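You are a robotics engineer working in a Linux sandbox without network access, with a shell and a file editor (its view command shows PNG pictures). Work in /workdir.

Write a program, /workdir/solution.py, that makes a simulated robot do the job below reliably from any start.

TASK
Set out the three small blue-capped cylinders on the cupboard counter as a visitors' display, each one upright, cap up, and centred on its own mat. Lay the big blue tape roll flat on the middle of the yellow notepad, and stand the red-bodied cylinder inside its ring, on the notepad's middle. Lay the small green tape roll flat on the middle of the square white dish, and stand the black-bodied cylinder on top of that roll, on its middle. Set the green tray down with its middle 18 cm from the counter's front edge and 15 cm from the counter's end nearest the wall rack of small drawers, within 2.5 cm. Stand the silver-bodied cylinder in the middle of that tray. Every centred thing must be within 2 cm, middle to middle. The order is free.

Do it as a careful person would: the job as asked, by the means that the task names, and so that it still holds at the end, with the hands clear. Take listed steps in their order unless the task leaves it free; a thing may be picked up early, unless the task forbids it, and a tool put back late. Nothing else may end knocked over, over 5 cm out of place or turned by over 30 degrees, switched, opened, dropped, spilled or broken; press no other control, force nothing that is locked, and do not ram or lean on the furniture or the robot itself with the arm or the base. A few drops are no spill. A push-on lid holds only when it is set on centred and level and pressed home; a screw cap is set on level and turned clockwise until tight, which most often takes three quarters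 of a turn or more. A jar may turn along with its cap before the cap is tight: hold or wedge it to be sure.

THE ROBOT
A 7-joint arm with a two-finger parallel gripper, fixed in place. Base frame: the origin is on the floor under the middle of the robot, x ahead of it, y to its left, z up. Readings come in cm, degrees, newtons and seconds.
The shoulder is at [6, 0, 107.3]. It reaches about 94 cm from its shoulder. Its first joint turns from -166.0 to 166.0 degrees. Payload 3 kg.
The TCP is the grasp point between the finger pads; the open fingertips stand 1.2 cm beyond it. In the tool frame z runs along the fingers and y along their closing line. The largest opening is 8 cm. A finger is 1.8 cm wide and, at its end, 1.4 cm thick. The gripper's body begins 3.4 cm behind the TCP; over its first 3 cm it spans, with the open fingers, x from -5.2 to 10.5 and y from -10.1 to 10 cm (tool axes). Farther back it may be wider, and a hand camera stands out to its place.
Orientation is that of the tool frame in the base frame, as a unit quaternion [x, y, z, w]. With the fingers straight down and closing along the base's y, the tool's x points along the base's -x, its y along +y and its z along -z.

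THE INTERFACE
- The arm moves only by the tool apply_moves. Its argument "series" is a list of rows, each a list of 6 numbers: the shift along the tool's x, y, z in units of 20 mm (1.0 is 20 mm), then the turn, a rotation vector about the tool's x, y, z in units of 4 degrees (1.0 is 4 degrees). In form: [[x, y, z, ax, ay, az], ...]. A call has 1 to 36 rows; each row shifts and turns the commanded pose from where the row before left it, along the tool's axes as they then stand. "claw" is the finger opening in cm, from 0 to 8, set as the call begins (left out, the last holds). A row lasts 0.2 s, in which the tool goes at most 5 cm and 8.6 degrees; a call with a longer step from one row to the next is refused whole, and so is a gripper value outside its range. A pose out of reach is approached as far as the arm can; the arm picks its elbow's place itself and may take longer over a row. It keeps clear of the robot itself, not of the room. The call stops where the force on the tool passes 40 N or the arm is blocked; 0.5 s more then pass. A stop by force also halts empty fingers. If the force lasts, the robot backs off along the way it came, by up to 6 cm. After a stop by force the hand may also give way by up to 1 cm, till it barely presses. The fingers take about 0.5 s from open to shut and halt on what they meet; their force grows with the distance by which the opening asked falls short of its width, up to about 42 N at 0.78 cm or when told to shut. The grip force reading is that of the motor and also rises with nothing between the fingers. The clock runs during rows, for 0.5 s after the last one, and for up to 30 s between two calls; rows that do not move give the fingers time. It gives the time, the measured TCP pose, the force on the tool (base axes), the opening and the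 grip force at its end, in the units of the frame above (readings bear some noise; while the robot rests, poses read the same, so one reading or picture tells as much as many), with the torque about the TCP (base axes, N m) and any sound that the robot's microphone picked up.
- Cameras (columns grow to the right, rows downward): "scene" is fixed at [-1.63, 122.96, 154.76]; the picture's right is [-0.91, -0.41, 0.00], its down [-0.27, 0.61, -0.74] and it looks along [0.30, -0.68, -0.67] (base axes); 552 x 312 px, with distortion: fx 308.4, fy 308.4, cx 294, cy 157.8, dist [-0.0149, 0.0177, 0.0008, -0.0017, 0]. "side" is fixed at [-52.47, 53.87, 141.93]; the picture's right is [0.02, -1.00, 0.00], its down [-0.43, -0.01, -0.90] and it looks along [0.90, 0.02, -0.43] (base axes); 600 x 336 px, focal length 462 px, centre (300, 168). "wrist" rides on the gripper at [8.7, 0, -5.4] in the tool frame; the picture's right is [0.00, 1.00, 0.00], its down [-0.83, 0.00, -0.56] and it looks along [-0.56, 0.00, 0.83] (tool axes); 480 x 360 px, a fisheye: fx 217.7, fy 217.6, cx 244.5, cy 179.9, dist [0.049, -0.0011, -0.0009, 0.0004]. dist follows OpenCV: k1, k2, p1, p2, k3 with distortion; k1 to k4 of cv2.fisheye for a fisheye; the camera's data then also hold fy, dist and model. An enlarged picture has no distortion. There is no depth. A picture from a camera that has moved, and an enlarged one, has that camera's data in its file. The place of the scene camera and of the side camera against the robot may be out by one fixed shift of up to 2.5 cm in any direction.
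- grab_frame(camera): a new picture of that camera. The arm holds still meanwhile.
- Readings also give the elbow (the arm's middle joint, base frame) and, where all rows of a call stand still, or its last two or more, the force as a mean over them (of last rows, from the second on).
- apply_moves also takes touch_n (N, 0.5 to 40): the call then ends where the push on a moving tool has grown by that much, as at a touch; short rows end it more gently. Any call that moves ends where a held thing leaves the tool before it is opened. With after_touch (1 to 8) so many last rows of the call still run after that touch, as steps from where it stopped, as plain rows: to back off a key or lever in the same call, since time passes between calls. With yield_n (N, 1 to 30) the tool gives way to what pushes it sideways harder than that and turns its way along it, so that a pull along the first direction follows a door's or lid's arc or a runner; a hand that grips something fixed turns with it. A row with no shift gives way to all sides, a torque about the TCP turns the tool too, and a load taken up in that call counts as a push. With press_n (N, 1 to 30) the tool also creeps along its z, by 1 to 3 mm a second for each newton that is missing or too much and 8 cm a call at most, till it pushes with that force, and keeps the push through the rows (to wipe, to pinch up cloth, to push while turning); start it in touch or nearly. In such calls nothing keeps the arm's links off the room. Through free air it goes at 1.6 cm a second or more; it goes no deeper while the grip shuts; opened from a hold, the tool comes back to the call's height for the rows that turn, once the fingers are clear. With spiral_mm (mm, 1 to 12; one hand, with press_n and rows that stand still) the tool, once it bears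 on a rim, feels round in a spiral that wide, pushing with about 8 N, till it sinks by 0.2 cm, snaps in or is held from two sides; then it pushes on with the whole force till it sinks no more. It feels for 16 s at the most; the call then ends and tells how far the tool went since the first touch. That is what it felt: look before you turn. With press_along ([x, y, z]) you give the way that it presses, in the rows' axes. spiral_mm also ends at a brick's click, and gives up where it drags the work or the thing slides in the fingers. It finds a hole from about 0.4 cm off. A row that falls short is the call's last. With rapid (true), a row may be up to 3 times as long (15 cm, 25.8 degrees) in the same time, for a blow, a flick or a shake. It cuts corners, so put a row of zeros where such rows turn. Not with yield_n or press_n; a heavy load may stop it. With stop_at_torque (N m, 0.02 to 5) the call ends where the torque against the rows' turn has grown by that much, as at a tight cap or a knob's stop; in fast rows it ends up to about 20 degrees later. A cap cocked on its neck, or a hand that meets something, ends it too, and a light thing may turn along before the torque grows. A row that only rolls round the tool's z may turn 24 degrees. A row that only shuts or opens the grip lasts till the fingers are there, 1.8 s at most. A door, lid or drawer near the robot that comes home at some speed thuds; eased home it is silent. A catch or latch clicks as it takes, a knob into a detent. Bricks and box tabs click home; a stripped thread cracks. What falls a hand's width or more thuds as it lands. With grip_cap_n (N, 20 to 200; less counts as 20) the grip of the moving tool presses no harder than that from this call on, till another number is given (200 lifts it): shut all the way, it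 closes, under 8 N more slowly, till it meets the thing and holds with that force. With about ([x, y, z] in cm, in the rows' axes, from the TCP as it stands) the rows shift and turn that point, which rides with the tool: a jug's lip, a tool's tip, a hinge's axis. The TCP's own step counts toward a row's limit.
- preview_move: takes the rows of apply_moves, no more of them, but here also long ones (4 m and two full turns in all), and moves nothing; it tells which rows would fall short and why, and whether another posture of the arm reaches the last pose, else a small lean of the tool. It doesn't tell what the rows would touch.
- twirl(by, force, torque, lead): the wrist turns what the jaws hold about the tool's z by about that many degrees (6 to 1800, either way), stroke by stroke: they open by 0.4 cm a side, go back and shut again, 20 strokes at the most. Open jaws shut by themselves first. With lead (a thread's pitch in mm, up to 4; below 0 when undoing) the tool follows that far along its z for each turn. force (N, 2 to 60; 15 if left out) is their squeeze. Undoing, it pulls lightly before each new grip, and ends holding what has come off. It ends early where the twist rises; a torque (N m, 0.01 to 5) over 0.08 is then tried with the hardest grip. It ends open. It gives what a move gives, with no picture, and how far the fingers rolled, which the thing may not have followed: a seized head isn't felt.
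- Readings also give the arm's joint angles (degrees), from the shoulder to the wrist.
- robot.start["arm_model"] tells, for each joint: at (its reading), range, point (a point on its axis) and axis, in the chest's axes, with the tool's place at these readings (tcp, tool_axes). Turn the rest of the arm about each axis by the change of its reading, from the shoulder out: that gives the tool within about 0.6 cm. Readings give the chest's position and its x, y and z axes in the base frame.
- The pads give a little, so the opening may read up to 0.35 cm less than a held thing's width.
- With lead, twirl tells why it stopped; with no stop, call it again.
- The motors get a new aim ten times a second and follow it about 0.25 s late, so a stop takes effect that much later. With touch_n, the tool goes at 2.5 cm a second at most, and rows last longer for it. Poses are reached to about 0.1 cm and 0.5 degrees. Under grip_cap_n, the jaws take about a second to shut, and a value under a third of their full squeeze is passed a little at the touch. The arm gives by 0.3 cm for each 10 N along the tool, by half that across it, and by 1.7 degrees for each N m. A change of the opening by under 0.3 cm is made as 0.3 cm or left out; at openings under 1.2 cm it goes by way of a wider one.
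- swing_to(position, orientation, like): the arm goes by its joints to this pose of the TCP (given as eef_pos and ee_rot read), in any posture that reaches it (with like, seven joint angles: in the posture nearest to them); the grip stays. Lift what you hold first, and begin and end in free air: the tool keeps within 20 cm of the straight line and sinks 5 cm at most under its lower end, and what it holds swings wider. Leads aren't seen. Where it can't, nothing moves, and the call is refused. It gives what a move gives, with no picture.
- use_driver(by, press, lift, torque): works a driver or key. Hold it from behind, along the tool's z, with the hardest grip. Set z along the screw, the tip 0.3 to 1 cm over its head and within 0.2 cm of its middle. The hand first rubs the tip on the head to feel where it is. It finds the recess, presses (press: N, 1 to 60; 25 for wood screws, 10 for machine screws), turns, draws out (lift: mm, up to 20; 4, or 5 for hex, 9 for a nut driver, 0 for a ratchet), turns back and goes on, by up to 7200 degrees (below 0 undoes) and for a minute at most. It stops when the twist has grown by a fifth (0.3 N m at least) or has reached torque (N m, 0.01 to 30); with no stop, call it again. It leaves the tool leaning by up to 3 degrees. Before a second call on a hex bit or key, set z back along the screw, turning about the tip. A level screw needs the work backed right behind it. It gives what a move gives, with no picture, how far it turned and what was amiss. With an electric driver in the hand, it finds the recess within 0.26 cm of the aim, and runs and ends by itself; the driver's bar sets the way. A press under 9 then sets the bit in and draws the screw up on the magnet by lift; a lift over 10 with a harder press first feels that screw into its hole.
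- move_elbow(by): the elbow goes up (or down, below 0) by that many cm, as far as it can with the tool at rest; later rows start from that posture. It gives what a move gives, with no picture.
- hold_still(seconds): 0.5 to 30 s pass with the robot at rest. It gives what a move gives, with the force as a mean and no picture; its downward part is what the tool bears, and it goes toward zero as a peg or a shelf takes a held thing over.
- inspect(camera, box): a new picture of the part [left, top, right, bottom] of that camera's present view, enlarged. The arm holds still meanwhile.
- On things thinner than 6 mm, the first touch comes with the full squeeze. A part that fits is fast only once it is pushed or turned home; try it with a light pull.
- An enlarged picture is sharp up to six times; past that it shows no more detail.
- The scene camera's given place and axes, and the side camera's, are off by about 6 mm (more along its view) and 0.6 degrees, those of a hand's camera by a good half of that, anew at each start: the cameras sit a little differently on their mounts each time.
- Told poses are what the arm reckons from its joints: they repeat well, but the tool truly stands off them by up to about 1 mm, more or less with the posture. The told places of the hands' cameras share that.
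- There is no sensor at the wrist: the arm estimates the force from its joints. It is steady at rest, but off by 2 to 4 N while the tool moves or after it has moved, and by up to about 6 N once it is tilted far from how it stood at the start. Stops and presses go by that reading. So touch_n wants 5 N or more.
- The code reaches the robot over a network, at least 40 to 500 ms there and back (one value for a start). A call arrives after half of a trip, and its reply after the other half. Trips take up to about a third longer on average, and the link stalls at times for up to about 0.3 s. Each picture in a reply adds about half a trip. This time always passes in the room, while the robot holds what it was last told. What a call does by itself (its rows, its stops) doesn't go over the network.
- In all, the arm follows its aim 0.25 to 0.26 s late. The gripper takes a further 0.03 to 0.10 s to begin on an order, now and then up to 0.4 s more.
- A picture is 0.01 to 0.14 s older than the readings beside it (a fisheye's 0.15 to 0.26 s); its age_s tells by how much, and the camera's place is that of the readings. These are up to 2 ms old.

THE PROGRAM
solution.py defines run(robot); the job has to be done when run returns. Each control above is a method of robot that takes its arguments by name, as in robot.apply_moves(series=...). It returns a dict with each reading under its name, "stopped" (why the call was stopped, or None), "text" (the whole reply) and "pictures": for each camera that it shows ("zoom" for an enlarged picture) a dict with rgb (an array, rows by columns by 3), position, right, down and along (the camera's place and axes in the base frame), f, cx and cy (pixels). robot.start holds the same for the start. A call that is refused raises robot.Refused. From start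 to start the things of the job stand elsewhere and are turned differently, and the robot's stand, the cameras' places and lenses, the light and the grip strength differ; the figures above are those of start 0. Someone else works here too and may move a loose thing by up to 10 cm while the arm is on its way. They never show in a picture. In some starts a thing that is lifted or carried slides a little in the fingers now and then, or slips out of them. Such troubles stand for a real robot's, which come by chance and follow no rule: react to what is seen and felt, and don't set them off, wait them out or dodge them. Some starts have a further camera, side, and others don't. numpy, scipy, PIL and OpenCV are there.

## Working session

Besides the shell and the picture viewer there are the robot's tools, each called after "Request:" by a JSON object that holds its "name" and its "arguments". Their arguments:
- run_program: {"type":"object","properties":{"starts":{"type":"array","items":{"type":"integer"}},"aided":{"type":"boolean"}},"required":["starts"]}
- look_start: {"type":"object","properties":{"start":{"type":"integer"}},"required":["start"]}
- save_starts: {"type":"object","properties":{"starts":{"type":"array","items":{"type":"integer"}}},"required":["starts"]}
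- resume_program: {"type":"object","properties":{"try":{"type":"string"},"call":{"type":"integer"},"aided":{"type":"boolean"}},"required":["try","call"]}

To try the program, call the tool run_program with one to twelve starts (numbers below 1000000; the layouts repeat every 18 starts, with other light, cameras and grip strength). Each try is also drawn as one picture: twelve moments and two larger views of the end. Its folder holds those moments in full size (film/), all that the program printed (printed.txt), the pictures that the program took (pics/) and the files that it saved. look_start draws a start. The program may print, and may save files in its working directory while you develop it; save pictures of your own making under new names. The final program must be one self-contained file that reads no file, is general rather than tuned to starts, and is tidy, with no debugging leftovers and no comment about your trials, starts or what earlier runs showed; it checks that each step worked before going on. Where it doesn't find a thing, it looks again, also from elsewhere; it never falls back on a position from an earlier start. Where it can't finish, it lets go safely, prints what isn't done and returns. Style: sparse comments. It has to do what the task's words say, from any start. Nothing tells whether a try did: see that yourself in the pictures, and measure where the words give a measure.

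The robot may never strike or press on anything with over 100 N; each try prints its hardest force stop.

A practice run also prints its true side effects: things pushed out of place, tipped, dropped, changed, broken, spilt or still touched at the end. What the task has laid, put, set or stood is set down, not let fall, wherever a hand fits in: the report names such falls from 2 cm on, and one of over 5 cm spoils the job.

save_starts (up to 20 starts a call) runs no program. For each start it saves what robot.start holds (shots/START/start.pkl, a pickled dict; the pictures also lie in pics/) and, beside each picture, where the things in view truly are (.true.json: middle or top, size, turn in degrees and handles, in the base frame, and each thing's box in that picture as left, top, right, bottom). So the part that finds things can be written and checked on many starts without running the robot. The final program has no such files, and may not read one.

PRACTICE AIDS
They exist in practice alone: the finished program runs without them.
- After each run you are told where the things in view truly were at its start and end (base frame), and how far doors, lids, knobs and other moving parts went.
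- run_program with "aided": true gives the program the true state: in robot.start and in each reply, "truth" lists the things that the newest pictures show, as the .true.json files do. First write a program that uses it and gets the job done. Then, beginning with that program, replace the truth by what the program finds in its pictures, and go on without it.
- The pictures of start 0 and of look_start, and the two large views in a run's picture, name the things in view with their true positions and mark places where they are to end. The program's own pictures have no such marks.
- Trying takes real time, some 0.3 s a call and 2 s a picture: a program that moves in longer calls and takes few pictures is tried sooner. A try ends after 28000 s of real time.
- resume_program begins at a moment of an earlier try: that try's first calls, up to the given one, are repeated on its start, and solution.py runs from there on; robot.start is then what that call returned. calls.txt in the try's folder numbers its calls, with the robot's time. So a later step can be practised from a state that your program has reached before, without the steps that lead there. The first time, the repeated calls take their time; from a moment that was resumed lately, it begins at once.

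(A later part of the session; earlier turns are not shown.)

```bash
cd /workdir && cat dev/fit.py dev/find.py
```

```text
CAP = 0.4
COLOURS = dict(ring="blue", roll="green", tray="green", pad="warm", dish="light", red="cap", black="cap", silver="cap")
CORES = dict(ring=4.15, roll=2.0)
# How far inside a true edge each colour map changes, in pixels.
BLEED = dict(blue=0.4, green=0.7, warm=0.0, light=-0.4, cap=0.95)


def outline(thing, eye):
    """Points on the edge of the thing's colour as seen from eye, in its frame, with the
    outward direction and the side that each belongs to."""
    s = thing.shape
    e = (eye - thing.p) @ thing.R
    if "r" in s:
        out = circle_points(1.0, (0,), 48)
        pts, side = out * s["r"], np.zeros(48, int)
    else:
        half = np.array([*s["half"], 0.0]) - (s["wall"] if thing.name == "dish" else 0)
        along = np.linspace(-0.88, 0.88, 20)[:, None]
        sides = [heading(a).round() for a in (0, 90, 180, 270)]
        pts = np.vstack([(n + along * np.cross(UP, n)) * half for n in sides])
        out, side = np.repeat(sides, 20, 0), np.repeat(np.arange(4), 20)
    low = s["h"] - CAP if thing.name in CYLINDERS else 0.0
    near, far = (s["h"], low) if e[2] > low else (low, s["h"])
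    if thing.name == "dish":
        return pts * [1, 1, 0] + s["h"] * UP, out, side
    pts[:, 2] = np.where(((e - pts) * out).sum(1) > 0, far, near)
    if thing.name in CORES:
        return (np.vstack([pts, out * CORES[thing.name] + near * UP]), np.vstack([out, -out]), np.r_[side, side])
    return pts, out, side


def hidden(eye, pts, others):
    """Which of the points lie behind one of the other things."""
    blocked = np.zeros(len(pts), bool)
    way = eye - pts
    length = np.linalg.norm(way, axis=1)
    for other in others:
        s = other.shape
        radius = np.hypot(s.get("r") or np.hypot(*s["half"]), s["h"] / 2) + 0.3
        nearest = ((other.middle - pts) * way).sum(1) / length
        off = np.linalg.norm(pts + way * (nearest / length)[:, None] - other.middle, axis=1)
        ask = (off < radius) & (nearest > -radius) & (pts[:, 2] < other.top - 0.15) & ~blocked
        if ask.any():
            t = np.linspace(np.maximum(nearest[ask] - radius, 0.5), np.maximum(nearest[ask] + radius, 0.5), 24)
            ray = pts[ask] + way[ask] * (t / length[ask])[..., None]
            blocked[ask] = ((other.distance(ray) < 0.25) & (ray[..., 2] < other.top + 0.15)).any(0)
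    return blocked


class Edges:
    """The edges that a view shows within reach (cm) of a thing's expected outline."""

    def __init__(self, view, thing, others, reach):
        eye = view.eye
        local, out, side = outline(thing, eye)
        pts, out = local @ thing.R.T + thing.p, out @ thing.R.T
        uv = view.pixels(pts)
        step = (view.pixels(pts + 0.1 * out) - uv) * 10
        tangent = unit(view.pixels(pts + 0.1 * np.cross(thing.R[:, 2], out)) - uv)
        normal = tangent[:, ::-1] * [1, -1]
        scale = (step * normal).sum(1)
        normal *= np.sign(scale)[:, None]
        scale = np.abs(scale)
        margin = uv[:, None] + normal[:, None] * np.array([-3.0, 0, 3.0])[:, None]
        clear = scale > (6.5 if thing.name == "dish" else 1.0)
        if thing.name in CYLINDERS:
            clear &= unit(eye - thing.p - thing.shape["h"] * thing.axis) @ thing.axis > 0.2
        shown = clear & (sample(view.free, margin).min(1) > 0.99) & ~hidden(eye, pts, others)
        slack = max(0.2, max(thing.shape.get("half", [0])) / 30)
        limit = np.maximum(max(reach, slack + 0.1) * scale, 2.5)
        span = min(int(limit[shown].max(initial=3)), 40) + 3
        t = np.arange(-span, span + 1.0)
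        line = uv[:, None] + normal[:, None] * t[:, None]
        profile = sample(view.maps[COLOURS[thing.name]], line)
        usable = sample(view.free, line) > 0.99
        least = 0.2
        if thing.name == "dish":
            profile, least = -profile, 0.025
            usable &= sample(view.maps["tint"], line) < 0.3
        drop = np.zeros_like(profile)
        drop[:, 1:-1] = (profile[:, :-2] - profile[:, 2:]) * (usable[:, :-2] & usable[:, 2:])
        pick = np.argmax(drop * (np.abs(t) <= limit[:, None]) * (1 - 0.4 * np.abs(t) / limit[:, None]), 1)
        around = np.clip(pick[:, None] + np.arange(-2, 3), 0, 2 * span)
        near = np.take_along_axis(drop, around, 1)
        weight = np.maximum(near - 0.3 * near.max(1, keepdims=True), 0) + 1e-9
        offset = (t[around] * weight).sum(1) / weight.sum(1) + BLEED[COLOURS[thing.name]]
        found = shown & (near[:, 2] > least)
        self.view, self.local, self.normal = view, local[found], normal[found]
        self.uv = (uv + normal * offset[:, None])[found]
        self.agree = found & (np.abs(offset) < np.maximum(1.8, slack * scale))
        self.shown, self.side = shown, side

    def misses(self, thing, mount=None):
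        return ((self.view.pixels(self.local @ thing.R.T + thing.p, mount) - self.uv) * self.normal).sum(1)


def solve(residuals, sigma, x, firm=0):
    """Least squares from x with a prior about zero; all but the first few (firm) residuals may
    be outliers. Returns the answer and its covariance."""
    prior = 1 / np.asarray(sigma, float) ** 2
    for _ in range(2):
        r = residuals(x)
        J = np.array([(residuals(x + 1e-3 * d) - r) * 1e3 for d in np.eye(len(x))]).T
        step = np.zeros(len(x))
        for _ in range(5):
            e = r + J @ step
            spread = max(0.5, 1.2 * np.median(np.abs(e))) if len(e) else 1.0
            w = 0.5 / (1 + (e / spread) ** 2)
            w[:firm] = 6.0
            H = J.T @ (J * w[:, None]) + np.diag(prior)
            step = -np.linalg.solve(H, J.T @ (w * r) + prior * x)
        x = x + step
    return x, np.linalg.inv(H)


def nudged(thing, x, axes=np.eye(3), pivot=None):
    turn = Rotation.from_rotvec(axes @ np.radians(x[3:6])).as_matrix()
    pivot = thing.middle if pivot is None else pivot
    return thing.at(pivot + turn @ (thing.p - pivot) + axes @ x[:3], turn @ thing.R)


# How far a fit may shift (cm) and turn (degrees) a thing.
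FLAT = (5, 5, 1e-3, 1e-3, 1e-3, 15)
LOOSE = (3, 3, 1.5, 15, 15, 15)


def refine(views, thing, others, freedom=FLAT, axes=np.eye(3), pivot=None, reaches=(1.3, 0.7, 0.35)):
    """Fits the thing to its edges. The result tells how much of the outline was in view (shown),
    how much of that lies on an edge (agree) and how uncertain its place is (spread, cm)."""
    start, x = thing, np.zeros(7)
    sigma = np.r_[freedom, 0.15]
    for reach in reaches:
        edges = [Edges(view, thing, others, reach) for view in views]
        x, cov = solve(lambda y: np.concatenate([e.misses(nudged(start, y, axes, pivot)) + y[6] for e in edges]),
                       sigma, x)
        thing = nudged(start, x, axes, pivot)
    edges = [Edges(view, thing, others, reaches[-1]) for view in views]
    shown, agree = sum(e.shown.astype(int) for e in edges), sum(e.agree.astype(int) for e in edges)
    side = edges[0].side
    parts = [agree[side == i].sum() / shown[side == i].sum() for i in set(side) if shown[side == i].sum() >= 6]
    thing.shown = float(np.mean(shown > 0))
    thing.agree = min(agree.sum() / max(shown.sum(), 1), min(parts, default=0) + 0.25)
    thing.support = 2 * agree.sum() - shown.sum()
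    thing.spread = float(np.sqrt(np.linalg.eigvalsh(cov[:2, :2])[-1]))
    misses = np.concatenate([e.misses(thing) for e in edges])
    thing.misfit = float(np.minimum(np.abs(misses), 3).mean()) if len(misses) else 3.0
    return thing


def finger_pads(views):
    """Where the two black finger pads are, and where the pictures show them."""
    view, light = views[0], np.max([v.maps["light"] for v in views], 0)
    pts, seen = [], []
    for side in (-1, 1):
        p = view.tcp + view.axes @ [0, side * (view.gap / 2 + 0.5), 0.27]
        x, y = view.pixels(p).round().astype(int) - [36, 42]
        window = light[y:y + 85, x:x + 73]
        dark, bright = np.percentile(window, [8, 60])
        labels, count = ndimage.label(ndimage.binary_opening(window < 0.65 * dark + 0.35 * bright, iterations=3))
        if count:
            blob = labels == np.argmax(np.bincount(labels.ravel())[1:]) + 1
            if 800 < blob.sum() < 1600:
                pts.append(p)
                seen.append(np.add(ndimage.center_of_mass(blob)[::-1], [x, y]))
    return np.reshape(pts, (-1, 3)), np.reshape(seen, (-1, 2))


def calibrate(views, things):
    """Adjusts the camera's mount, the counter's height and the things' places together.
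    Returns the things and the change of height."""
    camera = views[0].camera
    pads, pads_seen = finger_pads(views)
    x = np.zeros(7 + 4 * len(things))

    def placed(y):
        return [nudged(t, np.array([a, b, y[6], 0, 0, turn])) for t, (a, b, turn, _) in zip(things, y[7:].reshape(-1, 4))]

    def residuals(y):
        misses = [e.misses(t, y[:6]) + grow for t, own, grow in zip(placed(y), edges, y[10::4]) for e in own if len(e.uv)]
        return np.concatenate([(views[0].pixels(pads, y[:6]) - pads_seen).ravel()] + misses)

    for reach in (1.0, 0.5, 0.3):
        now = placed(x)
        edges = [[Edges(v, t, [o for o in now if o is not t], reach) for v in views] for t in now]
        x, _ = solve(residuals, np.r_[[0.3] * 3, [0.25] * 3, 3, [3, 3, 10, 0.2] * len(things)], x, pads.size)
        camera.mount = x[:6]
    return placed(x), x[6]


def plane(centre, reach, cell, across=(1.0, 0.0, 0.0)):
    """A level square grid of points; the columns run along across."""
    t = cell * np.arange(-int(reach / cell), int(reach / cell) + 1)
    return centre + t[None, :, None] * np.asarray(across) + t[:, None, None] * np.cross(UP, across)


def counter_height(views, centre, lowest, highest):
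    """The level at which the views agree best on where the green and yellow things lie."""
    def agreement(z):
        pts, score = plane(np.r_[centre[:2], z], 100, 1.5), 0.0
        for key in ("green", "yellow"):
            maps = [view.look_up(key, pts) for view in views]
            pairs = [(a, b, sa * sb) for i, (a, sa) in enumerate(maps) for b, sb in maps[:i]]
            score += (sum((np.minimum(a, b) * both).sum() for a, b, both in pairs)
                      / (sum((np.maximum(a, b) * both).sum() for a, b, both in pairs) + 10))
        return score

    coarse = max(np.arange(lowest, highest, 2.5), key=agreement)
    return max(coarse + np.arange(-1.5, 2, 0.5), key=agreement) - 1.0


def templates(name, cell):
    """For each turn of the thing, the regions that should have its colour and those that should not."""
    s = SHAPES[name]
    pts = plane(np.zeros(3), (s.get("r") or np.hypot(*s["half"])) + 1.6, cell)
    if "r" in s:
        r = np.linalg.norm(pts, axis=-1)
        core = CORES.get(name, 0.5)
        bare = [(r > s["r"] + 0.5) & (r < s["r"] + 1.4)] + ([r < core - 0.3] if name in CORES else [])
        yield 0.0, [(r > core) & (r < s["r"])], bare
        return
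    for yaw in np.arange(0, 90 if name == "dish" else 180, 6.0):
        q = pts @ rot(UP, yaw)
        out = np.maximum(np.abs(q[..., 0]) - s["half"][0], np.abs(q[..., 1]) - s["half"][1])
        if name == "dish":
            rim = np.abs(out + 0.25) < 0.5
            yield yaw, [rim & (q @ heading(a) > s["half"][0] - 0.75) for a in (0, 90, 180, 270)], [out < -1.7]
        else:
            yield yaw, [(out < 0) & (out > -2.5)], [(out > 0.4) & (out < 1.5)]


def sightings(name, views, centre, reach, most, known=()):
    """The places near centre that look most like the thing, best first; known things are passed over."""
    s = SHAPES[name]
    cell = 0.3 if name == "dish" else 0.4 if "r" in s else 0.7
    pts = plane(centre + (0.5 if name == "dish" else s["h"]) * UP, reach + (s.get("r") or np.hypot(*s["half"])) + 1.6, cell)
    total, weight = 0.0, 0.0
    for view in views:
        value, seen = view.look_up(COLOURS[name], pts)
        if name == "dish":
            value = ramp(cv2.dilate(cv2.blur(value * seen - 3 * (1 - seen), (4, 4)), np.ones((13, 13))) - value, 0.02, 0.14)
            seen = seen * cv2.erode((view.look_up("tint", pts)[0] < 0.5).astype(np.float32), np.ones((3, 3)))
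        alike = [thing for thing in known if name in CYLINDERS + ("ring",) and thing.name in CYLINDERS]
        if alike:
            seen = seen * (sample(view.past(alike), view.pixels(pts)) > 0.99)
        way = view.eye - pts
        seen = seen * (way[..., 2] / (way ** 2).sum(-1)) ** 2
        total, weight = total + value * seen, weight + seen
    image, seen = (total / (weight + 1e-12)).astype(np.float32), (weight > 0).astype(np.float32)

    def share(region, doubt):
        kernel = (region / region.sum()).astype(np.float32)
        shown = cv2.filter2D(seen, -1, kernel, borderType=cv2.BORDER_CONSTANT)
        return (cv2.filter2D(image, -1, kernel, borderType=cv2.BORDER_CONSTANT) + 0.05 * doubt) / (shown + 0.05)

    yaws, scores = [], []
    for yaw, full, bare in templates(name, cell):
        filled = [share(region, 0) for region in full]
        yaws.append(yaw)
        scores.append((np.min(filled, 0) + np.mean(filled, 0)) / 2 - np.max([share(region, 0.5) for region in bare], 0))
    score, turn = np.max(scores, 0), np.argmax(scores, 0)
    score[np.linalg.norm((pts - centre)[..., :2], axis=-1) > reach] = 0
    peaks = np.argwhere((score == ndimage.maximum_filter(score, int(3 / cell))) & (score > 0.15))
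    peaks = sorted(map(tuple, peaks), key=lambda k: -score[k])[:most]
    return [Thing(name, np.r_[pts[k][:2], centre[2]], rot(UP, yaws[turn[k]])) for k in peaks]


def upturned(name, views, centre, reach):
    """Finds a cylinder that stands on its cap by the thin blue band at its foot. Returns a score and the thing."""
    s, pts, total, weight = SHAPES[name], plane(centre, reach, 0.15), 0.0, 2.0
    for out in circle_points(1.0, (0,), 20):
        rim = pts + s["r"] * out + CAP / 2 * UP
        for view in views:
            (band, seen), (above, _), (before, _) = (view.look_up("blue", rim + d) for d in (0, 1.2 * UP, 0.8 * out))
            seen = seen * ramp(unit(view.eye - rim) @ out, 0.25, 0.55)
            total, weight = total + (np.sqrt(band) - 2 * np.maximum(above, before)) * seen, weight + seen
    score = total / weight
    top = np.unravel_index(np.argmax(score), score.shape)
    return score[top], Thing(name, pts[top] + s["h"] * UP, rot([1, 0, 0], 180))


def body_colour(views, cylinder, others, sure=False):
    """Names the cylinder by its side wall, or returns None where too little of that shows.
    To be sure, it has to show from near by and leave no doubt."""
    out = np.tile(circle_points(1.0, (0,)), (3, 1))
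    pts = (1.98 * out + np.repeat([0.6, 1.1, 1.6], 24)[:, None] * UP) @ cylinder.R.T + cylinder.p
    red, light, weight = [], [], []
    for view in views:
        way = view.eye - pts
        facing = (unit(way) * (out @ cylinder.R.T)).sum(1)
        clarity = facing * 100 / np.linalg.norm(way, axis=1)
        value, seen = view.look_up("red", pts)
        seen = seen * (clarity > (2.0 if sure else 0.8)) * ~hidden(view.eye, pts, others) * (view.look_up("blue", pts)[0] < 0.7)
        red.append(value)
        light.append(view.look_up("light", pts)[0])
        weight.append(seen * clarity ** 2)
    if np.count_nonzero(weight) < 6:
        return None
    red, light = np.average(red, weights=weight), np.average(light, weights=weight)
    if sure and red < 0.7 and (red > 0.1 or -1.15 < light < -0.7):
        return None
    return "red" if red > 0.4 else "black" if light < -0.95 else "silver"


def light_drop(views, pts, outward):
    """How much darker it gets across each point, where the views agree; 0 where none shows it."""
    drops = []
    for view in views:
        (inner, a), (outer, b) = (view.look_up("light", pts + d * outward) for d in (-0.5, 0.5))
        plain = view.look_up("tint", pts - 1.0 * outward)[0] < 0.5
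        drops.append(np.where(a * b > 0, np.clip((inner - outer) / 0.25, -0.5, 1) * plain, np.nan))
    drops = np.array(drops)
    count = np.isfinite(drops).sum(0)
    return (np.nansum(drops, 0) / np.maximum(count, 1) + np.where(count, np.nan_to_num(drops, nan=9).min(0), 0)) / 2


def peak(t, score):
    """The middle of the highest hump of score."""
    top = np.argmax(score)
    weight = np.maximum(score - 0.6 * score[top], 0) * (np.abs(t - t[top]) < 1.3)
    return float(t @ weight / weight.sum()) if weight.any() else float(t[top])


def front_edge(views, things, shoulder, z, angles):
    """The long edge between the robot and the things: a point on it, and the heading into the counter."""
    spots = np.array([t.p for t in things])
    best = (0.0, None, None)
    for angle in angles:
        inward, along = heading(angle), heading(angle + 90)
        depths = np.arange(shoulder @ inward + 8, (spots @ inward).min() - 1, 0.3)
        if len(depths):
            line = np.arange((spots @ along).min() - 25, (spots @ along).max() + 25, 1.5)[:, None] * along + z * UP
            score = light_drop(views, line + depths[:, None, None] * inward, -inward).sum(1)
            if score.max() > best[0]:
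                best = (score.max(), peak(depths, score) * inward + z * UP, angle)
    if best[0] < 15:
        raise Trouble("the counter's front edge was not found")
    return best[1:]


def counter_end(views, things, edge, inward, outward):
    """The front corner of the counter that lies along outward from the things."""
    t = max((thing.p - edge) @ outward for thing in things) + np.arange(1, 60, 0.25)
    corners = edge + t[:, None] * outward
    end = light_drop(views, corners[:, None] + np.arange(1.5, 25)[:, None] * inward, outward).mean(1)
    front = [light_drop(views, corners[:, None] + side * np.arange(1.0, 7)[:, None] * outward, -inward).mean(1)
             for side in (-1, 1)]
    score = end * ramp(front[0] - front[1], -0.2, 0.3)
    if score.max() < 0.15:
        raise Trouble("an end of the counter was not found")
    return edge + peak(t, score) * outward


def drawer_rack(views, corner, inward, along, length):
    """Finds the rack by its row of four black knobs."""
    cell, spacing = 0.47, 20
    face = (corner + np.arange(-20, length + 20, cell)[None, :, None] * along
            + np.arange(6, 50, cell)[:, None, None] * UP)
    best = (0.0, None)
    for depth in np.arange(25, 70, 0.75):
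        pts, blobs = face + depth * inward, []
        for view in views:
            light, seen = view.look_up("light", pts)
            blob = ramp(cv2.morphologyEx(light, cv2.MORPH_BLACKHAT, np.ones((9, 9))), 0.1, 0.7) * (light < -0.7)
            blobs.append(np.where(seen > 0, cv2.blur(blob, (3, 3)), 9))
        blobs = np.sort(blobs, 0)
        knob = np.where(blobs[1] < 9, blobs[0], 0)
        row = sum(np.sqrt(knob[:, i * spacing:knob.shape[1] - (3 - i) * spacing]) for i in range(4)) / 4
        if row.max() > best[0]:
            best = (row.max(), pts[np.unravel_index(np.argmax(row), row.shape)] + 1.5 * spacing * cell * along)
    if best[0] < 0.4:
        raise Trouble("the wall rack was not found")
    return Thing("rack", best[1] + 7.7 * inward - 3.0 * UP, rot(UP, bearing(inward)))


PAPER, CLOTH, SOLID = range(3)


class Counter:
    """The counter top: u runs in from the front edge, v along it from the end nearest the rack."""

    def __init__(self, corners, inward, rack=None):
        near, far = sorted(corners, key=lambda c: apart(c, rack.p)) if rack else corners
        self.corner, self.inward, self.along = near, inward, unit(far - near)
        self.length, self.z, self.rack = apart(near, far), near[2], rack
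        self.depth = self.place(rack.p)[0] + rack.shape["half"][0] if rack else 60.0
        self.grid = self.point(*np.meshgrid(np.arange(0, self.depth, 0.5), np.arange(0, self.length, 0.5), indexing="ij"))
        self.marks = np.zeros((3, *self.grid.shape[:2]), bool)
        self.rooms = np.full(self.marks.shape, 50.0)

    def point(self, u, v, h=0.0):
        return self.corner + np.multiply.outer(u, self.inward) + np.multiply.outer(v, self.along) + h * UP

    def place(self, p):
        return (p - self.corner) @ self.inward, (p - self.corner) @ self.along

    def margin(self, p):
        u, v = self.place(p)
        return np.minimum(np.minimum(u, self.depth - u), np.minimum(v, self.length - v))

    def headroom(self, pts):
        """The distance from the points to the rack or the wall."""
        return min(self.depth - self.place(pts)[0].max() - 0.5,
                   self.rack.distance(pts[pts[:, 2] > self.rack.p[2] - 6]).min(initial=6))

    def room(self, pts, kind):
        """The distance across the counter from the points to the nearest thing of that kind."""
        cells = np.clip(np.round(np.transpose(self.place(pts)) * 2).astype(int), 0, np.subtract(self.marks.shape[1:], 1))
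        return self.rooms[kind][tuple(cells.T)].min(initial=50)

    def cover(self, thing):
        """The area in square cm of paper, cloth and other things under the thing."""
        marked = self.grid[self.marks.any(0)] + (thing.p[2] - self.z + 0.1) * UP
        return 0.25 * np.count_nonzero(thing.distance(marked) < 1.0)

    def note_clutter(self, view, things):
        """Maps what the view shows besides the things: white is paper, blue is cloth, the rest stands up."""
        uv = view.pixels(self.grid)
        seen = (sample(view.past(things), uv) > 0.99) & (unit(view.eye - self.grid)[..., 2] > 0.6)
        seen = ndimage.binary_erosion(seen, iterations=2, border_value=1)
        light, blue, green, warm = (sample(view.maps[key], uv) for key in ("light", "blue", "green", "warm"))
        plain = (seen & (np.maximum(np.maximum(blue, green), warm) < 0.5)).astype(np.float32)
        usual = cv2.GaussianBlur(light * plain, (0, 0), 14) / (cv2.GaussianBlur(plain, (0, 0), 14) + 1e-6)
        found = {CLOTH: blue > 0.5, SOLID: np.maximum(green, warm) > 0.5}
        if view.eye[2] > self.z + 35:
            found[PAPER] = light > usual + 0.06
        for kind, mask in found.items():
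            self.marks[kind][seen] = ndimage.binary_opening(mask & seen, iterations=2 if kind == PAPER else 1)[seen]
        for thing in things:
            if thing.middle[2] < self.z + 2.5:
                self.marks[:, thing.distance(self.grid + (thing.p[2] - self.z + 0.1) * UP) < 0.8] = False
        self.rooms = [np.minimum(ndimage.distance_transform_edt(~mask) / 2, 50) if mask.any() else np.full(mask.shape, 50.0)
                      for mask in self.marks]
```

```bash
cd /workdir && cat dev/scene.py && sed -n 1,250p dev/job.py
```

```text
# Each of these can lie on the ones before it.
LAYERS = ("pad", "tray", "dish", "ring", "roll") + CYLINDERS
LABELS = dict(pad="notepad", tray="green tray", dish="white dish", ring="blue tape roll", roll="green tape roll",
              red="red cylinder", black="black cylinder", silver="silver cylinder")


def convincing(fit):
    return fit.shown >= 0.25 and fit.agree >= 0.7 and fit.spread < 0.35


class Things(dict):
    def __missing__(self, name):
        raise Trouble(f"the {LABELS[name]} is no longer where it was")


class Scene:
    """What is known of the counter, the things on it and the load in the hand (in the tool frame)."""

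    def __init__(self, arm):
        self.arm = arm
        self.camera = self.counter = self.z = self.load = None
        self.things, self.last_seen, self.askew = Things(), {}, set()

    @property
    def missing(self):
        return [name for name in LAYERS if name not in self.things and not (self.load and self.load.name == name)]

    def lose(self, name):
        self.last_seen[name] = self.take(name)

    def take(self, name):
        self.askew.discard(name)
        return self.things.pop(name)

    def carried(self):
        return self.load.at(self.arm.tcp + self.arm.axes @ self.load.p, self.arm.axes @ self.load.R)

    def others(self, name):
        return [thing for thing in self.things.values() if thing.name != name] + ([self.carried()] if self.load else [])

    def look(self):
        picture = self.arm.picture()
        self.camera = self.camera or Camera(picture)
        return View(self.camera, picture, self.arm.tcp, self.arm.axes, self.arm.gap)

    def bearer(self, thing):
        """The name of what the thing rests on (None for the counter) and the height of that surface."""
        best = (None, self.z)
        for name in LAYERS[:min(LAYERS.index(thing.name), LAYERS.index("red"))]:
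            if name in self.things:
                other = self.things[name]
                s, q = other.shape, ((thing.p - other.p) @ other.R)[:2]
                if "r" in s:
                    over = thing.name in CYLINDERS and (s["hole"] if name == "ring" else -1) < np.hypot(*q) < s["r"]
                else:
                    over = (np.abs(q) < s["half"]).all()
                height = other.p[2] + s.get("floor", s["h"])
                if over and height > best[1]:
                    best = (name, height)
        return best

    def fitted(self, seed, views):
        thing = seed
        if thing.name in self.askew:
            return refine(views, thing, self.others(thing.name), (1, 1, 0.1, 1, 1, 2), reaches=(0.6, 0.35))
        for _ in range(2):
            level = self.bearer(thing)[1]
            thing = refine(views, thing.level(level), self.others(thing.name))
            if abs(self.bearer(thing)[1] - level) < 0.05:
                break
        return thing

    def is_right_one(self, thing, views):
        if thing.name not in CYLINDERS:
            return True
        others = self.others(thing.name)
        if any(other.name in CYLINDERS and np.linalg.norm(other.p - thing.p) < 2.5 for other in others):
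            return False
        colour = body_colour(views, thing, others)
        if len(set(self.missing) & set(CYLINDERS)) > 1:
            return colour == thing.name
        return colour is None or (colour == "red") == (thing.name == "red")

    def confirm(self, cylinder, view):
        """Swaps the names of two cylinders if a close look shows that they were mixed up."""
        colour = body_colour([view], cylinder, self.others(cylinder.name), sure=True)
        if colour in (None, cylinder.name):
            return
        other = {colour: cylinder.name, cylinder.name: colour}
        for known in (self.things, self.last_seen):
            for thing in [known.pop(name) for name in other if name in known]:
                known[other[thing.name]] = Thing(other[thing.name], thing.p, thing.R)
        if self.load and self.load.name == colour:
            self.load.name = cylinder.name
        raise Trouble(f"the {LABELS[colour]} had been taken for the {LABELS[cylinder.name]}")

    def sightings(self, name, views, centre, reach, most):
        seeds = sightings(name, views, np.r_[centre[:2], self.z], reach, most, self.others(name))
        return [seed for seed in seeds if not self.counter or self.counter.margin(seed.p) > -2]

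    def search(self, name, views, centre, reach):
        """Looks for a missing thing within reach (cm) of centre."""
        seeds = self.sightings(name, views, centre, reach, 5 if name in CYLINDERS else 3)
        roll, last = self.things.get("roll"), self.last_seen.get(name)
        if roll and last and apart(roll.p, centre) < reach and apart(roll.p, last.p) < 12 and (name == "dish" or name in CYLINDERS):
            seeds += [Thing(name, roll.p, rot(UP, yaw)) for yaw in ((0, 45) if name == "dish" else (0,))]
        for seed in seeds:
            turns = (0, -15, 15) if name == "dish" else (0,)
            thing = max((self.fitted(seed.at(seed.p, rot(UP, turn) @ seed.R), views) for turn in turns),
                        key=lambda fit: fit.agree - 0.05 * fit.misfit)
            if convincing(thing) and self.is_right_one(thing, views):
                self.things[name] = thing
                return True
        return False

    def search_askew(self, name, views, centre, reach):
        """Looks for a missing thing that leans on something or lies on its side."""
        others, fits, seeds = self.others(name), [], []
        for view in views:
            seeds += [seed for seed in self.sightings(name, [view], centre, reach, 2)
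                      if all(apart(seed.p, other.p) > 1.5 for other in seeds)]
        for seed in seeds:
            for lean in (20, 50, 90) if name in CYLINDERS else (15,):
                for way in range(0, 360, 30 if lean > 20 else 60):
                    guess = seed.at(seed.p, rot(heading(way), lean) @ seed.R)
                    shift = -guess.shape["h"] * guess.axis
                    shift[2] = self.bearer(seed)[1] - guess.points()[:, 2].min()
                    fits.append(refine(views, guess.at(guess.p + shift), others, LOOSE, reaches=(1.8, 1.0)))
        fits = sorted(fits, key=lambda fit: -fit.support)[:6]
        for thing in sorted((refine(views, fit, others, LOOSE) for fit in fits), key=lambda fit: fit.misfit - fit.support / 20):
            heights = thing.points()[:, 2]
            if convincing(thing) and -0.9 < heights.min() - self.z < 4.5 and self.is_right_one(thing, views):
                thing.p[2] += max(self.z - heights.min(), 0)
                self.things[name] = thing
                if thing.lean > 3 or np.ptp(heights) > thing.shape["h"] + 0.35 or abs(thing.p[2] - self.bearer(thing)[1]) > 0.4:
                    self.askew.add(name)
                return True
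        return False

    def search_upturned(self, name, views, centre, reach):
        levels = {self.z} | {base.p[2] + base.shape.get("floor", base.shape["h"]) for base in self.others(name)
                             if base.name in LAYERS[:5] and base.distance(centre) < reach}
        score, thing = max((upturned(name, views, np.r_[centre[:2], z], reach) for z in levels), key=lambda find: find[0])
        if score > 0.38 and self.counter.margin(thing.p) > 0:
            self.things[name] = thing
            self.askew.add(name)
        return name in self.things

    def check(self, view, needed=(), watched=None):
        """Brings the things in view up to date. The needed ones have to be measured; the watched
        one only has to be where it was."""
        for name in LAYERS:
            thing = self.things.get(name)
            if thing and (name in needed or name == watched or apart(thing.p, view.eye) < 32):
                fit = self.fitted(thing, [view])
                if convincing(fit):
                    if name in needed or apart(fit.p, thing.p) > (0.4 if name == watched else 1.2):
                        self.things[name] = fit
                    if name in CYLINDERS and not self.askew and not set(self.missing) & set(CYLINDERS):
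                        self.confirm(fit, view)
                    continue
                edges = Edges(view, thing, self.others(name), 0.5)
                shown = edges.shown.sum()
                gone = shown > (0.2 if name == watched else 0.6) * len(edges.shown) and edges.agree.sum() < 0.4 * shown
                if gone or name in needed:
                    self.lose(name)
            if name in self.missing and name in self.last_seen and apart(self.last_seen[name].p, view.eye) < 40:
                self.search(name, [view], self.last_seen[name].p, 15)
        self.counter.note_clutter(view, self.others(None))

    def measure_load(self, view):
        """Finds how the load lies in the fingers now: it may have slid, and sag if held by its wall."""
        tcp, axes, load = self.arm.tcp, self.arm.axes, self.carried()
        side = np.sign(self.load.p[1]) if abs(self.load.p[1]) > 2 else 0
        fits = []
        for slide, sag in ((0, 0), (0.65, 0), (0.65, 6), (0.65, 12), (0.65, 20))[:5 if side else 2]:
            guess = nudged(load.at(load.p - slide * UP), np.array([0, 0, 0, side * sag, 0, 0]), axes, tcp + axes[:, 2])
            freedom = (0.5, 0.15, 0.2, 1.5 + sag / 2, 8, 1.5) if side else (0.7, 0.15, 0.7, 1.5, 8, 1.5)
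            fit = refine([view], guess, [], freedom, axes, tcp + axes[:, 2], (1.0, 0.5, 0.3))
            if fit.shown > 0.15 and fit.agree > 0.6:
                fits.append((fit.misfit - fit.agree + np.linalg.norm(fit.p - guess.p) / 2, fit))
                if fit.agree > 0.85 and np.linalg.norm(fit.p - load.p) < 0.3:
                    break
        if fits:
            fit = min(fits, key=lambda option: option[0])[1]
            self.load = fit.at((fit.p - tcp) @ axes, axes.T @ fit.R)
        return bool(fits)

    def risk(self, pose, gap, load=None, skip=None):
        """How tight the pose is for the hand and its load; infinite where they would touch something."""
        cost = self.arm.strain(pose)
        if cost == np.inf:
            return cost
        pts = np.vstack([PALM, finger_points(gap)] + ([load.points()] if load else [])) @ pose.R.T + pose.p
        counter, heights = self.counter, pts[:, 2] - self.z
        rooms = [heights.min(), (counter.headroom(pts) - 0.7) * 0.6]
        for thing in self.things.values():
            low = pts[pts[:, 2] < thing.top + 1.5]
            if thing.name != skip and len(low):
                rooms.append(thing.distance(low).min())
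        if min(rooms) < 0.08:
            return np.inf
        for kind, height, weight in ((CLOTH, 1.5, 4.0), (SOLID, 4.0, 10.0), (SOLID, 8.0, 1.5)):
            cost += weight * ramp(-counter.room(pts[heights < height], kind), -1.5, -0.3)
        tight = np.maximum(1.5 - np.array(rooms), 0) ** 2
        return cost + tight.sum() + 2 * tight[1]

    def drawn_back(self, pose):
        """The pose, shifted toward the front edge till the hand is well clear of the rack and the wall."""
        for _ in range(12):
            if self.counter.headroom(PALM @ pose.R.T + pose.p) < 2.8:
                pose = pose.shifted(-self.counter.inward)
        return pose


# Heights of the pads' middle on the thing, distance of the gripped wall from its middle, the width
# between the pads, openings to choose from, and how much the fingers open to let go.
GRIPS = {
    "roll": dict(heights=(1.8, 2.1), wall=0.0, width=6.2, openings=(8.0, 7.2), release=1.0),
    "ring": dict(heights=(1.85, 2.4), wall=4.7, width=1.8, openings=(4.0, 2.5), release=0.5),
    "tray": dict(heights=(1.4,), wall=5.55, width=0.4, openings=(3.0, 1.6), release=1.6)}
GRIPS.update({name: dict(heights=(1.85, 2.5), wall=0.0, width=4.0, openings=(6.5, 5.0), release=1.4) for name in CYLINDERS})

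ORDER = ("roll", "tray", "silver", "red", "ring", "black")
BASES = dict(roll="dish", tray=None, silver="tray", red="pad", ring="pad", black="roll")
AFTER = dict(silver="tray", ring="red", black="roll")
TRAY_SPOT = (18.0, 15.0)
CARRY, HOVER, HIGH = 4.4, 11.0, 24.0
ROLLS = np.arange(-90.0, 196, 15)
TILTS = (0.0, 15.0, 24.0, 30.0, 35.0, 40.0)
LYING_TILTS = (55.0, 65.0, 78.0, 90.0, -35.0, -48.0, -62.0, -90.0)
TRIES = 12


def holding(grip, thing, yaw):
    """The pose, near that yaw, in which the thing lies in the hand as grip."""
    if "half" in grip.shape:
        yaw = wrap(thing.yaw - np.degrees(np.arctan2(grip.R[1, 0], -grip.R[0, 0])), yaw, 180)
    tilt = wrap(np.degrees(np.arctan2(grip.axis[0], -grip.axis[2]) + np.arctan2(thing.axis @ heading(yaw), thing.axis[2])))
    R = Pose(UP, yaw, tilt).R
    return Pose(thing.middle - R @ grip.middle + grip.middle[1] * (R[:, 1] @ thing.axis) * UP, yaw, tilt)


def grips(name, tilt):
    """The ways in which the thing can lie in a hand that is tilted so against it, in the tool frame,
    each with its cost."""
    g, R = GRIPS[name], Pose(UP, 0, tilt).R
    height = g["heights"][0]
    if name in CYLINDERS:
        height = height + abs(tilt) / 120 if abs(tilt) <= 40 else SHAPES[name]["h"] / 2
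    cost = abs(tilt) / 15 + 30 * ramp(max(tilt - 66, -50 - tilt), 0, 24)
    return [(cost + 6 * rise, Thing(name, np.array([0, side, -height]) @ R + [0, 0, PAD_MIDDLE + rise], R.T))
            for rise in np.subtract(g["heights"], g["heights"][0]) for side in {-g["wall"], g["wall"]}]


def viewing(target, pose, z, load=None):
    """The pose at that height, shifted so that the camera sees the target's far edge past the hand."""
    ahead, tilt = heading(pose.yaw), np.radians(pose.tilt)
    eye = pose.at_height(z).p + pose.R @ CAMERA
    sight = (eye[2] - target.top) * np.tan(np.radians(36 if load else 42) - tilt)
    beyond = ((target.points() - eye) @ ahead).max() - sight + (max(load.shape.get("r", 0) - 3.1, 0) if load else 0)
    return pose.at_height(z).shifted(beyond * ahead)


class Job:
    def __init__(self, robot):
        self.arm = Arm(robot)
        self.scene = Scene(self.arm)
        self.things = self.scene.things
        self.tries = dict.fromkeys(ORDER, 0)
        self.losses = dict.fromkeys(LAYERS, 0)
        self.tray_yaw = None
        self.checked = False
        self.attempt, self.failures = None, []

    # Moving

    def go(self, path, pace=3.0, **options):
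        """Moves; returns whether a touch ended the move."""
        stopped = self.arm.move(path, pace, **options)
        load = self.scene.load
        if load and ("left the tool" in str(stopped) or self.arm.gap < max(GRIPS[load.name]["width"] - 1.5, 0.07)):
            self.scene.last_seen[load.name], self.scene.load, self.attempt = self.scene.carried(), None, None
            raise Trouble(f"the {LABELS[load.name]} slipped out of the fingers")
        if stopped and ("touch_n" not in options or stopped == "it fell short"):
            raise Trouble(f"the arm stopped: {stopped}")
        return bool(stopped)

    def carry_height(self, pose, load):
        return self.scene.z + CARRY - (load.points() @ pose.R.T)[:, 2].min()

    def toll(self, path, gap):
        """The cost of a path. A load is kept over the counter and, where it can be, away from other things."""
        scene, load, cost = self.scene, self.scene.load, 0.0
        below = (lambda pose: pose.p + pose.R @ load.middle)
        edge = min(6.0, *(scene.counter.margin(below(pose)) - 0.5 for pose in (path[0], path[-1]))) if load else 0
        for start, end in zip(path, path[1:]):
            count = int(np.ceil(start.steps_to(end, 2.5, 9.0)))
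            for pose in (start.toward(end, (i + 1) / count) for i in range(count)):
                cost += 0.1 + 0.2 * scene.risk(pose, gap, load)
                if load:
                    p, size = below(pose), load.shape.get("r", 7.0)
                    cost += np.inf if scene.counter.margin(p) < edge else 0
                    for thing in scene.others(None)[:-1]:
                        room = thing.distance(np.r_[p[:2], thing.top - 0.1]) - size
                        cost += 0.3 * ramp(-room, -2, 0) * min(thing.shape["h"], 2) ** 2 / 4
                if cost == np.inf:
                    return cost
        return cost

    def withdraw(self):
        pose = self.arm.pose
        self.go([pose.shifted(3.8 * pose.R[:, 2] / pose.R[2, 2])], 1.5)

    def travel(self, goal, **options):
        """Goes to the pose by the safest of a few ways; an empty hand rises first."""
        counter, here, load = self.scene.counter, self.arm.pose, self.scene.load
        start, end = here, goal
        if not load:
            start, end = (self.scene.drawn_back(pose.at_height(self.scene.z + HOVER)) if pose.p[2] < self.scene.z + HOVER - 0.5
                          else pose for pose in (here, goal))
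        ways = [[]]
        for depth in (30.0, 20.0):
            ways.append([pose.shifted(min(depth - counter.place(pose.p)[0], 0) * counter.inward) for pose in (start, end)])
            ways.append([pose.shifted((depth - counter.place(pose.p)[0]) * counter.inward) for pose in (start, end)])
        aside = np.cross(UP, unit(end.p - start.p))
        ways += [[start.toward(end, 0.5).shifted(d * aside)] for d in (-14, -7, 7, 14)]
        gap = max(self.arm.gap, options.get("claw", 0))
        costs = [self.toll([start, *way, end], gap) + 0.3 * len(way) for way in ways]
        if min(costs) == np.inf:
            raise Trouble("there is no free way for the hand")
        path = [here, start, *ways[np.argmin(costs)], end, goal]
        if start is not here:
            self.go([start])
        self.go([pose for last, pose in zip(path[1:], path[2:]) if last.steps_to(pose, 0.05, 0.2) > 1] or [goal],
                2.0 if load else 3.0, **options)

    def visit(self, target, height=HOVER, rolls=ROLLS):
        """Takes a picture of the target with the empty hand."""
        if self.arm.twist > 55:
            self.stand_back()
        options = []
        for tilt in (0.0, 25.0, -15.0):
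            for yaw in self.arm.azimuth(target.p) + rolls:
                ideal = viewing(target, Pose(target.p, yaw, tilt), self.scene.z + height)
                pose = self.scene.drawn_back(ideal)
                options.append((self.scene.risk(pose, 8) + apart(pose.p, ideal.p) / 4 + abs(tilt) / 40
                                + abs(yaw - self.arm.pose.yaw) / 200, pose))
        cost, pose = min(options, key=lambda option: option[0])
        if cost == np.inf:
            raise Trouble("a place that had to be looked at is out of reach")
        self.travel(pose, claw=8)
        return self.scene.look()

    def stand_back(self):
        """Takes the empty hand up and back into free air, and unwinds the arm there."""
        counter = self.scene.counter
        azimuth = self.arm.azimuth(counter.point(15, np.clip(counter.place(self.arm.tcp)[1], 15, counter.length - 15)))
        p = self.arm.polar(40, azimuth, 0)
        roll = np.clip(self.arm.pose.yaw - self.arm.azimuth(self.arm.tcp), -60, 160)
        pose = Pose([*p[:2], self.scene.z + HIGH], azimuth + roll)
        try:
            self.travel(pose, claw=8)
        except Trouble:
            if self.arm.twist < 30 or self.arm.tcp[2] < self.scene.z + HOVER - 2:
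                raise
        if self.arm.twist > 30:
            self.arm.swing(pose)

    # Looking

    def look_from(self, radius, azimuth, rise, yaw, tilt):
        pose = Pose(self.arm.polar(radius, azimuth, rise), yaw, tilt)
        if not self.arm.swing(pose):
            self.arm.move([pose])
        return self.scene.look()

    def face_notepad(self):
        start = self.arm.azimuth(self.arm.tcp)
        for azimuth in np.clip(start + np.array([0, -50, 50, -100, 100]), -140, 140):
            view = self.look_from(34, azimuth, 23, azimuth, -5)
            labels, count = ndimage.label(view.maps["yellow"] * view.free > 0.5)
            sizes = np.bincount(labels.ravel())[1:]
            if count and sizes.max() > 600:
                middle = ndimage.center_of_mass(labels == np.argmax(sizes) + 1)[::-1]
                return view, view.on_plane(middle, self.arm.shoulder[2] - 18)
        raise Trouble("the notepad was not found")

    def outline_counter(self, views, angles):
        things = list(self.things.values())
        edge, angle = front_edge(views, things, self.arm.shoulder, self.scene.z, angles)
        return [counter_end(views, things, edge, heading(angle), heading(angle + side)) for side in (-90, 90)], angle

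    def survey(self, swerve):
        """Looks over the whole counter, sets the camera right and finds everything on it."""
        scene, arm = self.scene, self.arm
        arm.grip(8)
        view, pad = self.face_notepad()
        facing, centre = arm.azimuth(pad) + swerve, 0.75 * pad + 0.25 * arm.shoulder
        views = [view] + [self.look_from(33, facing + turn, 24, facing + turn, -6) for turn in (-30, 30)]
        scene.z = counter_height(views, centre, arm.shoulder[2] - 45, arm.shoulder[2] + 2)
        for name in scene.missing:
            if name != "dish":
                scene.search(name, views, centre, 65)
        if len(self.things) < 3:
            raise Trouble("too few things were found on the counter")
        corners, angle = self.outline_counter(views, facing + np.arange(-60, 60, 1.5))
        counter = Counter(corners, heading(angle))
        facing = arm.azimuth(counter.point(30, counter.length / 2)) + swerve
        wall = [self.look_from(42, facing + turn, 22, (facing + turn + angle) / 2, -33) for turn in (12, -32)]
        for turn in (-25, 22):
            views.append(self.look_from(48, facing + turn, scene.z + 26 - arm.shoulder[2], facing + turn + 175, 22))
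        views += wall
        things, lift = calibrate(views, list(self.things.values()))
        scene.z += lift
        self.things.update({thing.name: thing for thing in things})
        corners, angle = self.outline_counter(views[:5], angle + np.arange(-3, 3, 0.25))
        rack = drawer_rack(views[:3] + wall, corners[0], heading(angle), heading(angle + 90), apart(*corners))
        scene.counter = counter = Counter(corners, heading(angle), rack)
        centre = counter.point(counter.depth / 2, counter.length / 2)
        for name in scene.missing:
            if not scene.search(name, views[:5], centre, counter.length / 2 + 5):
                likely = scene.sightings(name, views[:5], centre, counter.length / 2 + 5, 5)
                scene.last_seen.update({name: thing for thing in likely[:1]})
        for view in views[:5]:
            counter.note_clutter(view, scene.others(None))

    def examine(self, spot, reach):
        """Looks at the spot from all sides for a thing that may not be lying level."""
        scene, name, views = self.scene, spot.name, []
        rolls = np.array([-80.0, 10.0, 100.0, 190.0])
        for roll in rolls[::1 if self.arm.pose.yaw - self.arm.azimuth(spot.p) < 55 else -1]:
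            try:
                views.append(self.visit(spot, HOVER, roll + np.array([-15, 0, 15])))
            except Trouble:
                continue
        if not views:
            return False
        level = scene.take(name) if scene.search(name, views, spot.p, reach) else None
        if name in GRIPS and not (level and level.agree > 0.85) and scene.search_askew(name, views, spot.p, reach):
            return True
        if level:
            self.things[name] = level
        return bool(level) or name in CYLINDERS and scene.search_upturned(name, views, spot.p, reach)

    def hunt(self, name, rolls):
        """Looks for a missing thing where it was last seen, then all over the counter."""
        scene, counter = self.scene, self.scene.counter
        spots = [Thing(name, counter.point(u, v * counter.length)) for u in (14, 36) for v in (0.2, 0.5, 0.75)]
        if name in scene.last_seen:
            last = scene.last_seen[name].level(scene.z)
            self.losses[name] += 1
            if self.losses[name] == 1:
                scene.check(self.visit(last, HOVER + 3))
            if name in self.things or self.examine(last, 12):
                return
            spots.sort(key=lambda spot: apart(spot.p, last.p))
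        tried = []
        for spot in spots:
            view = self.visit(spot, HIGH, rolls)
            scene.check(view)
            if name in self.things or scene.search(name, [view], spot.p, 30):
                return
```

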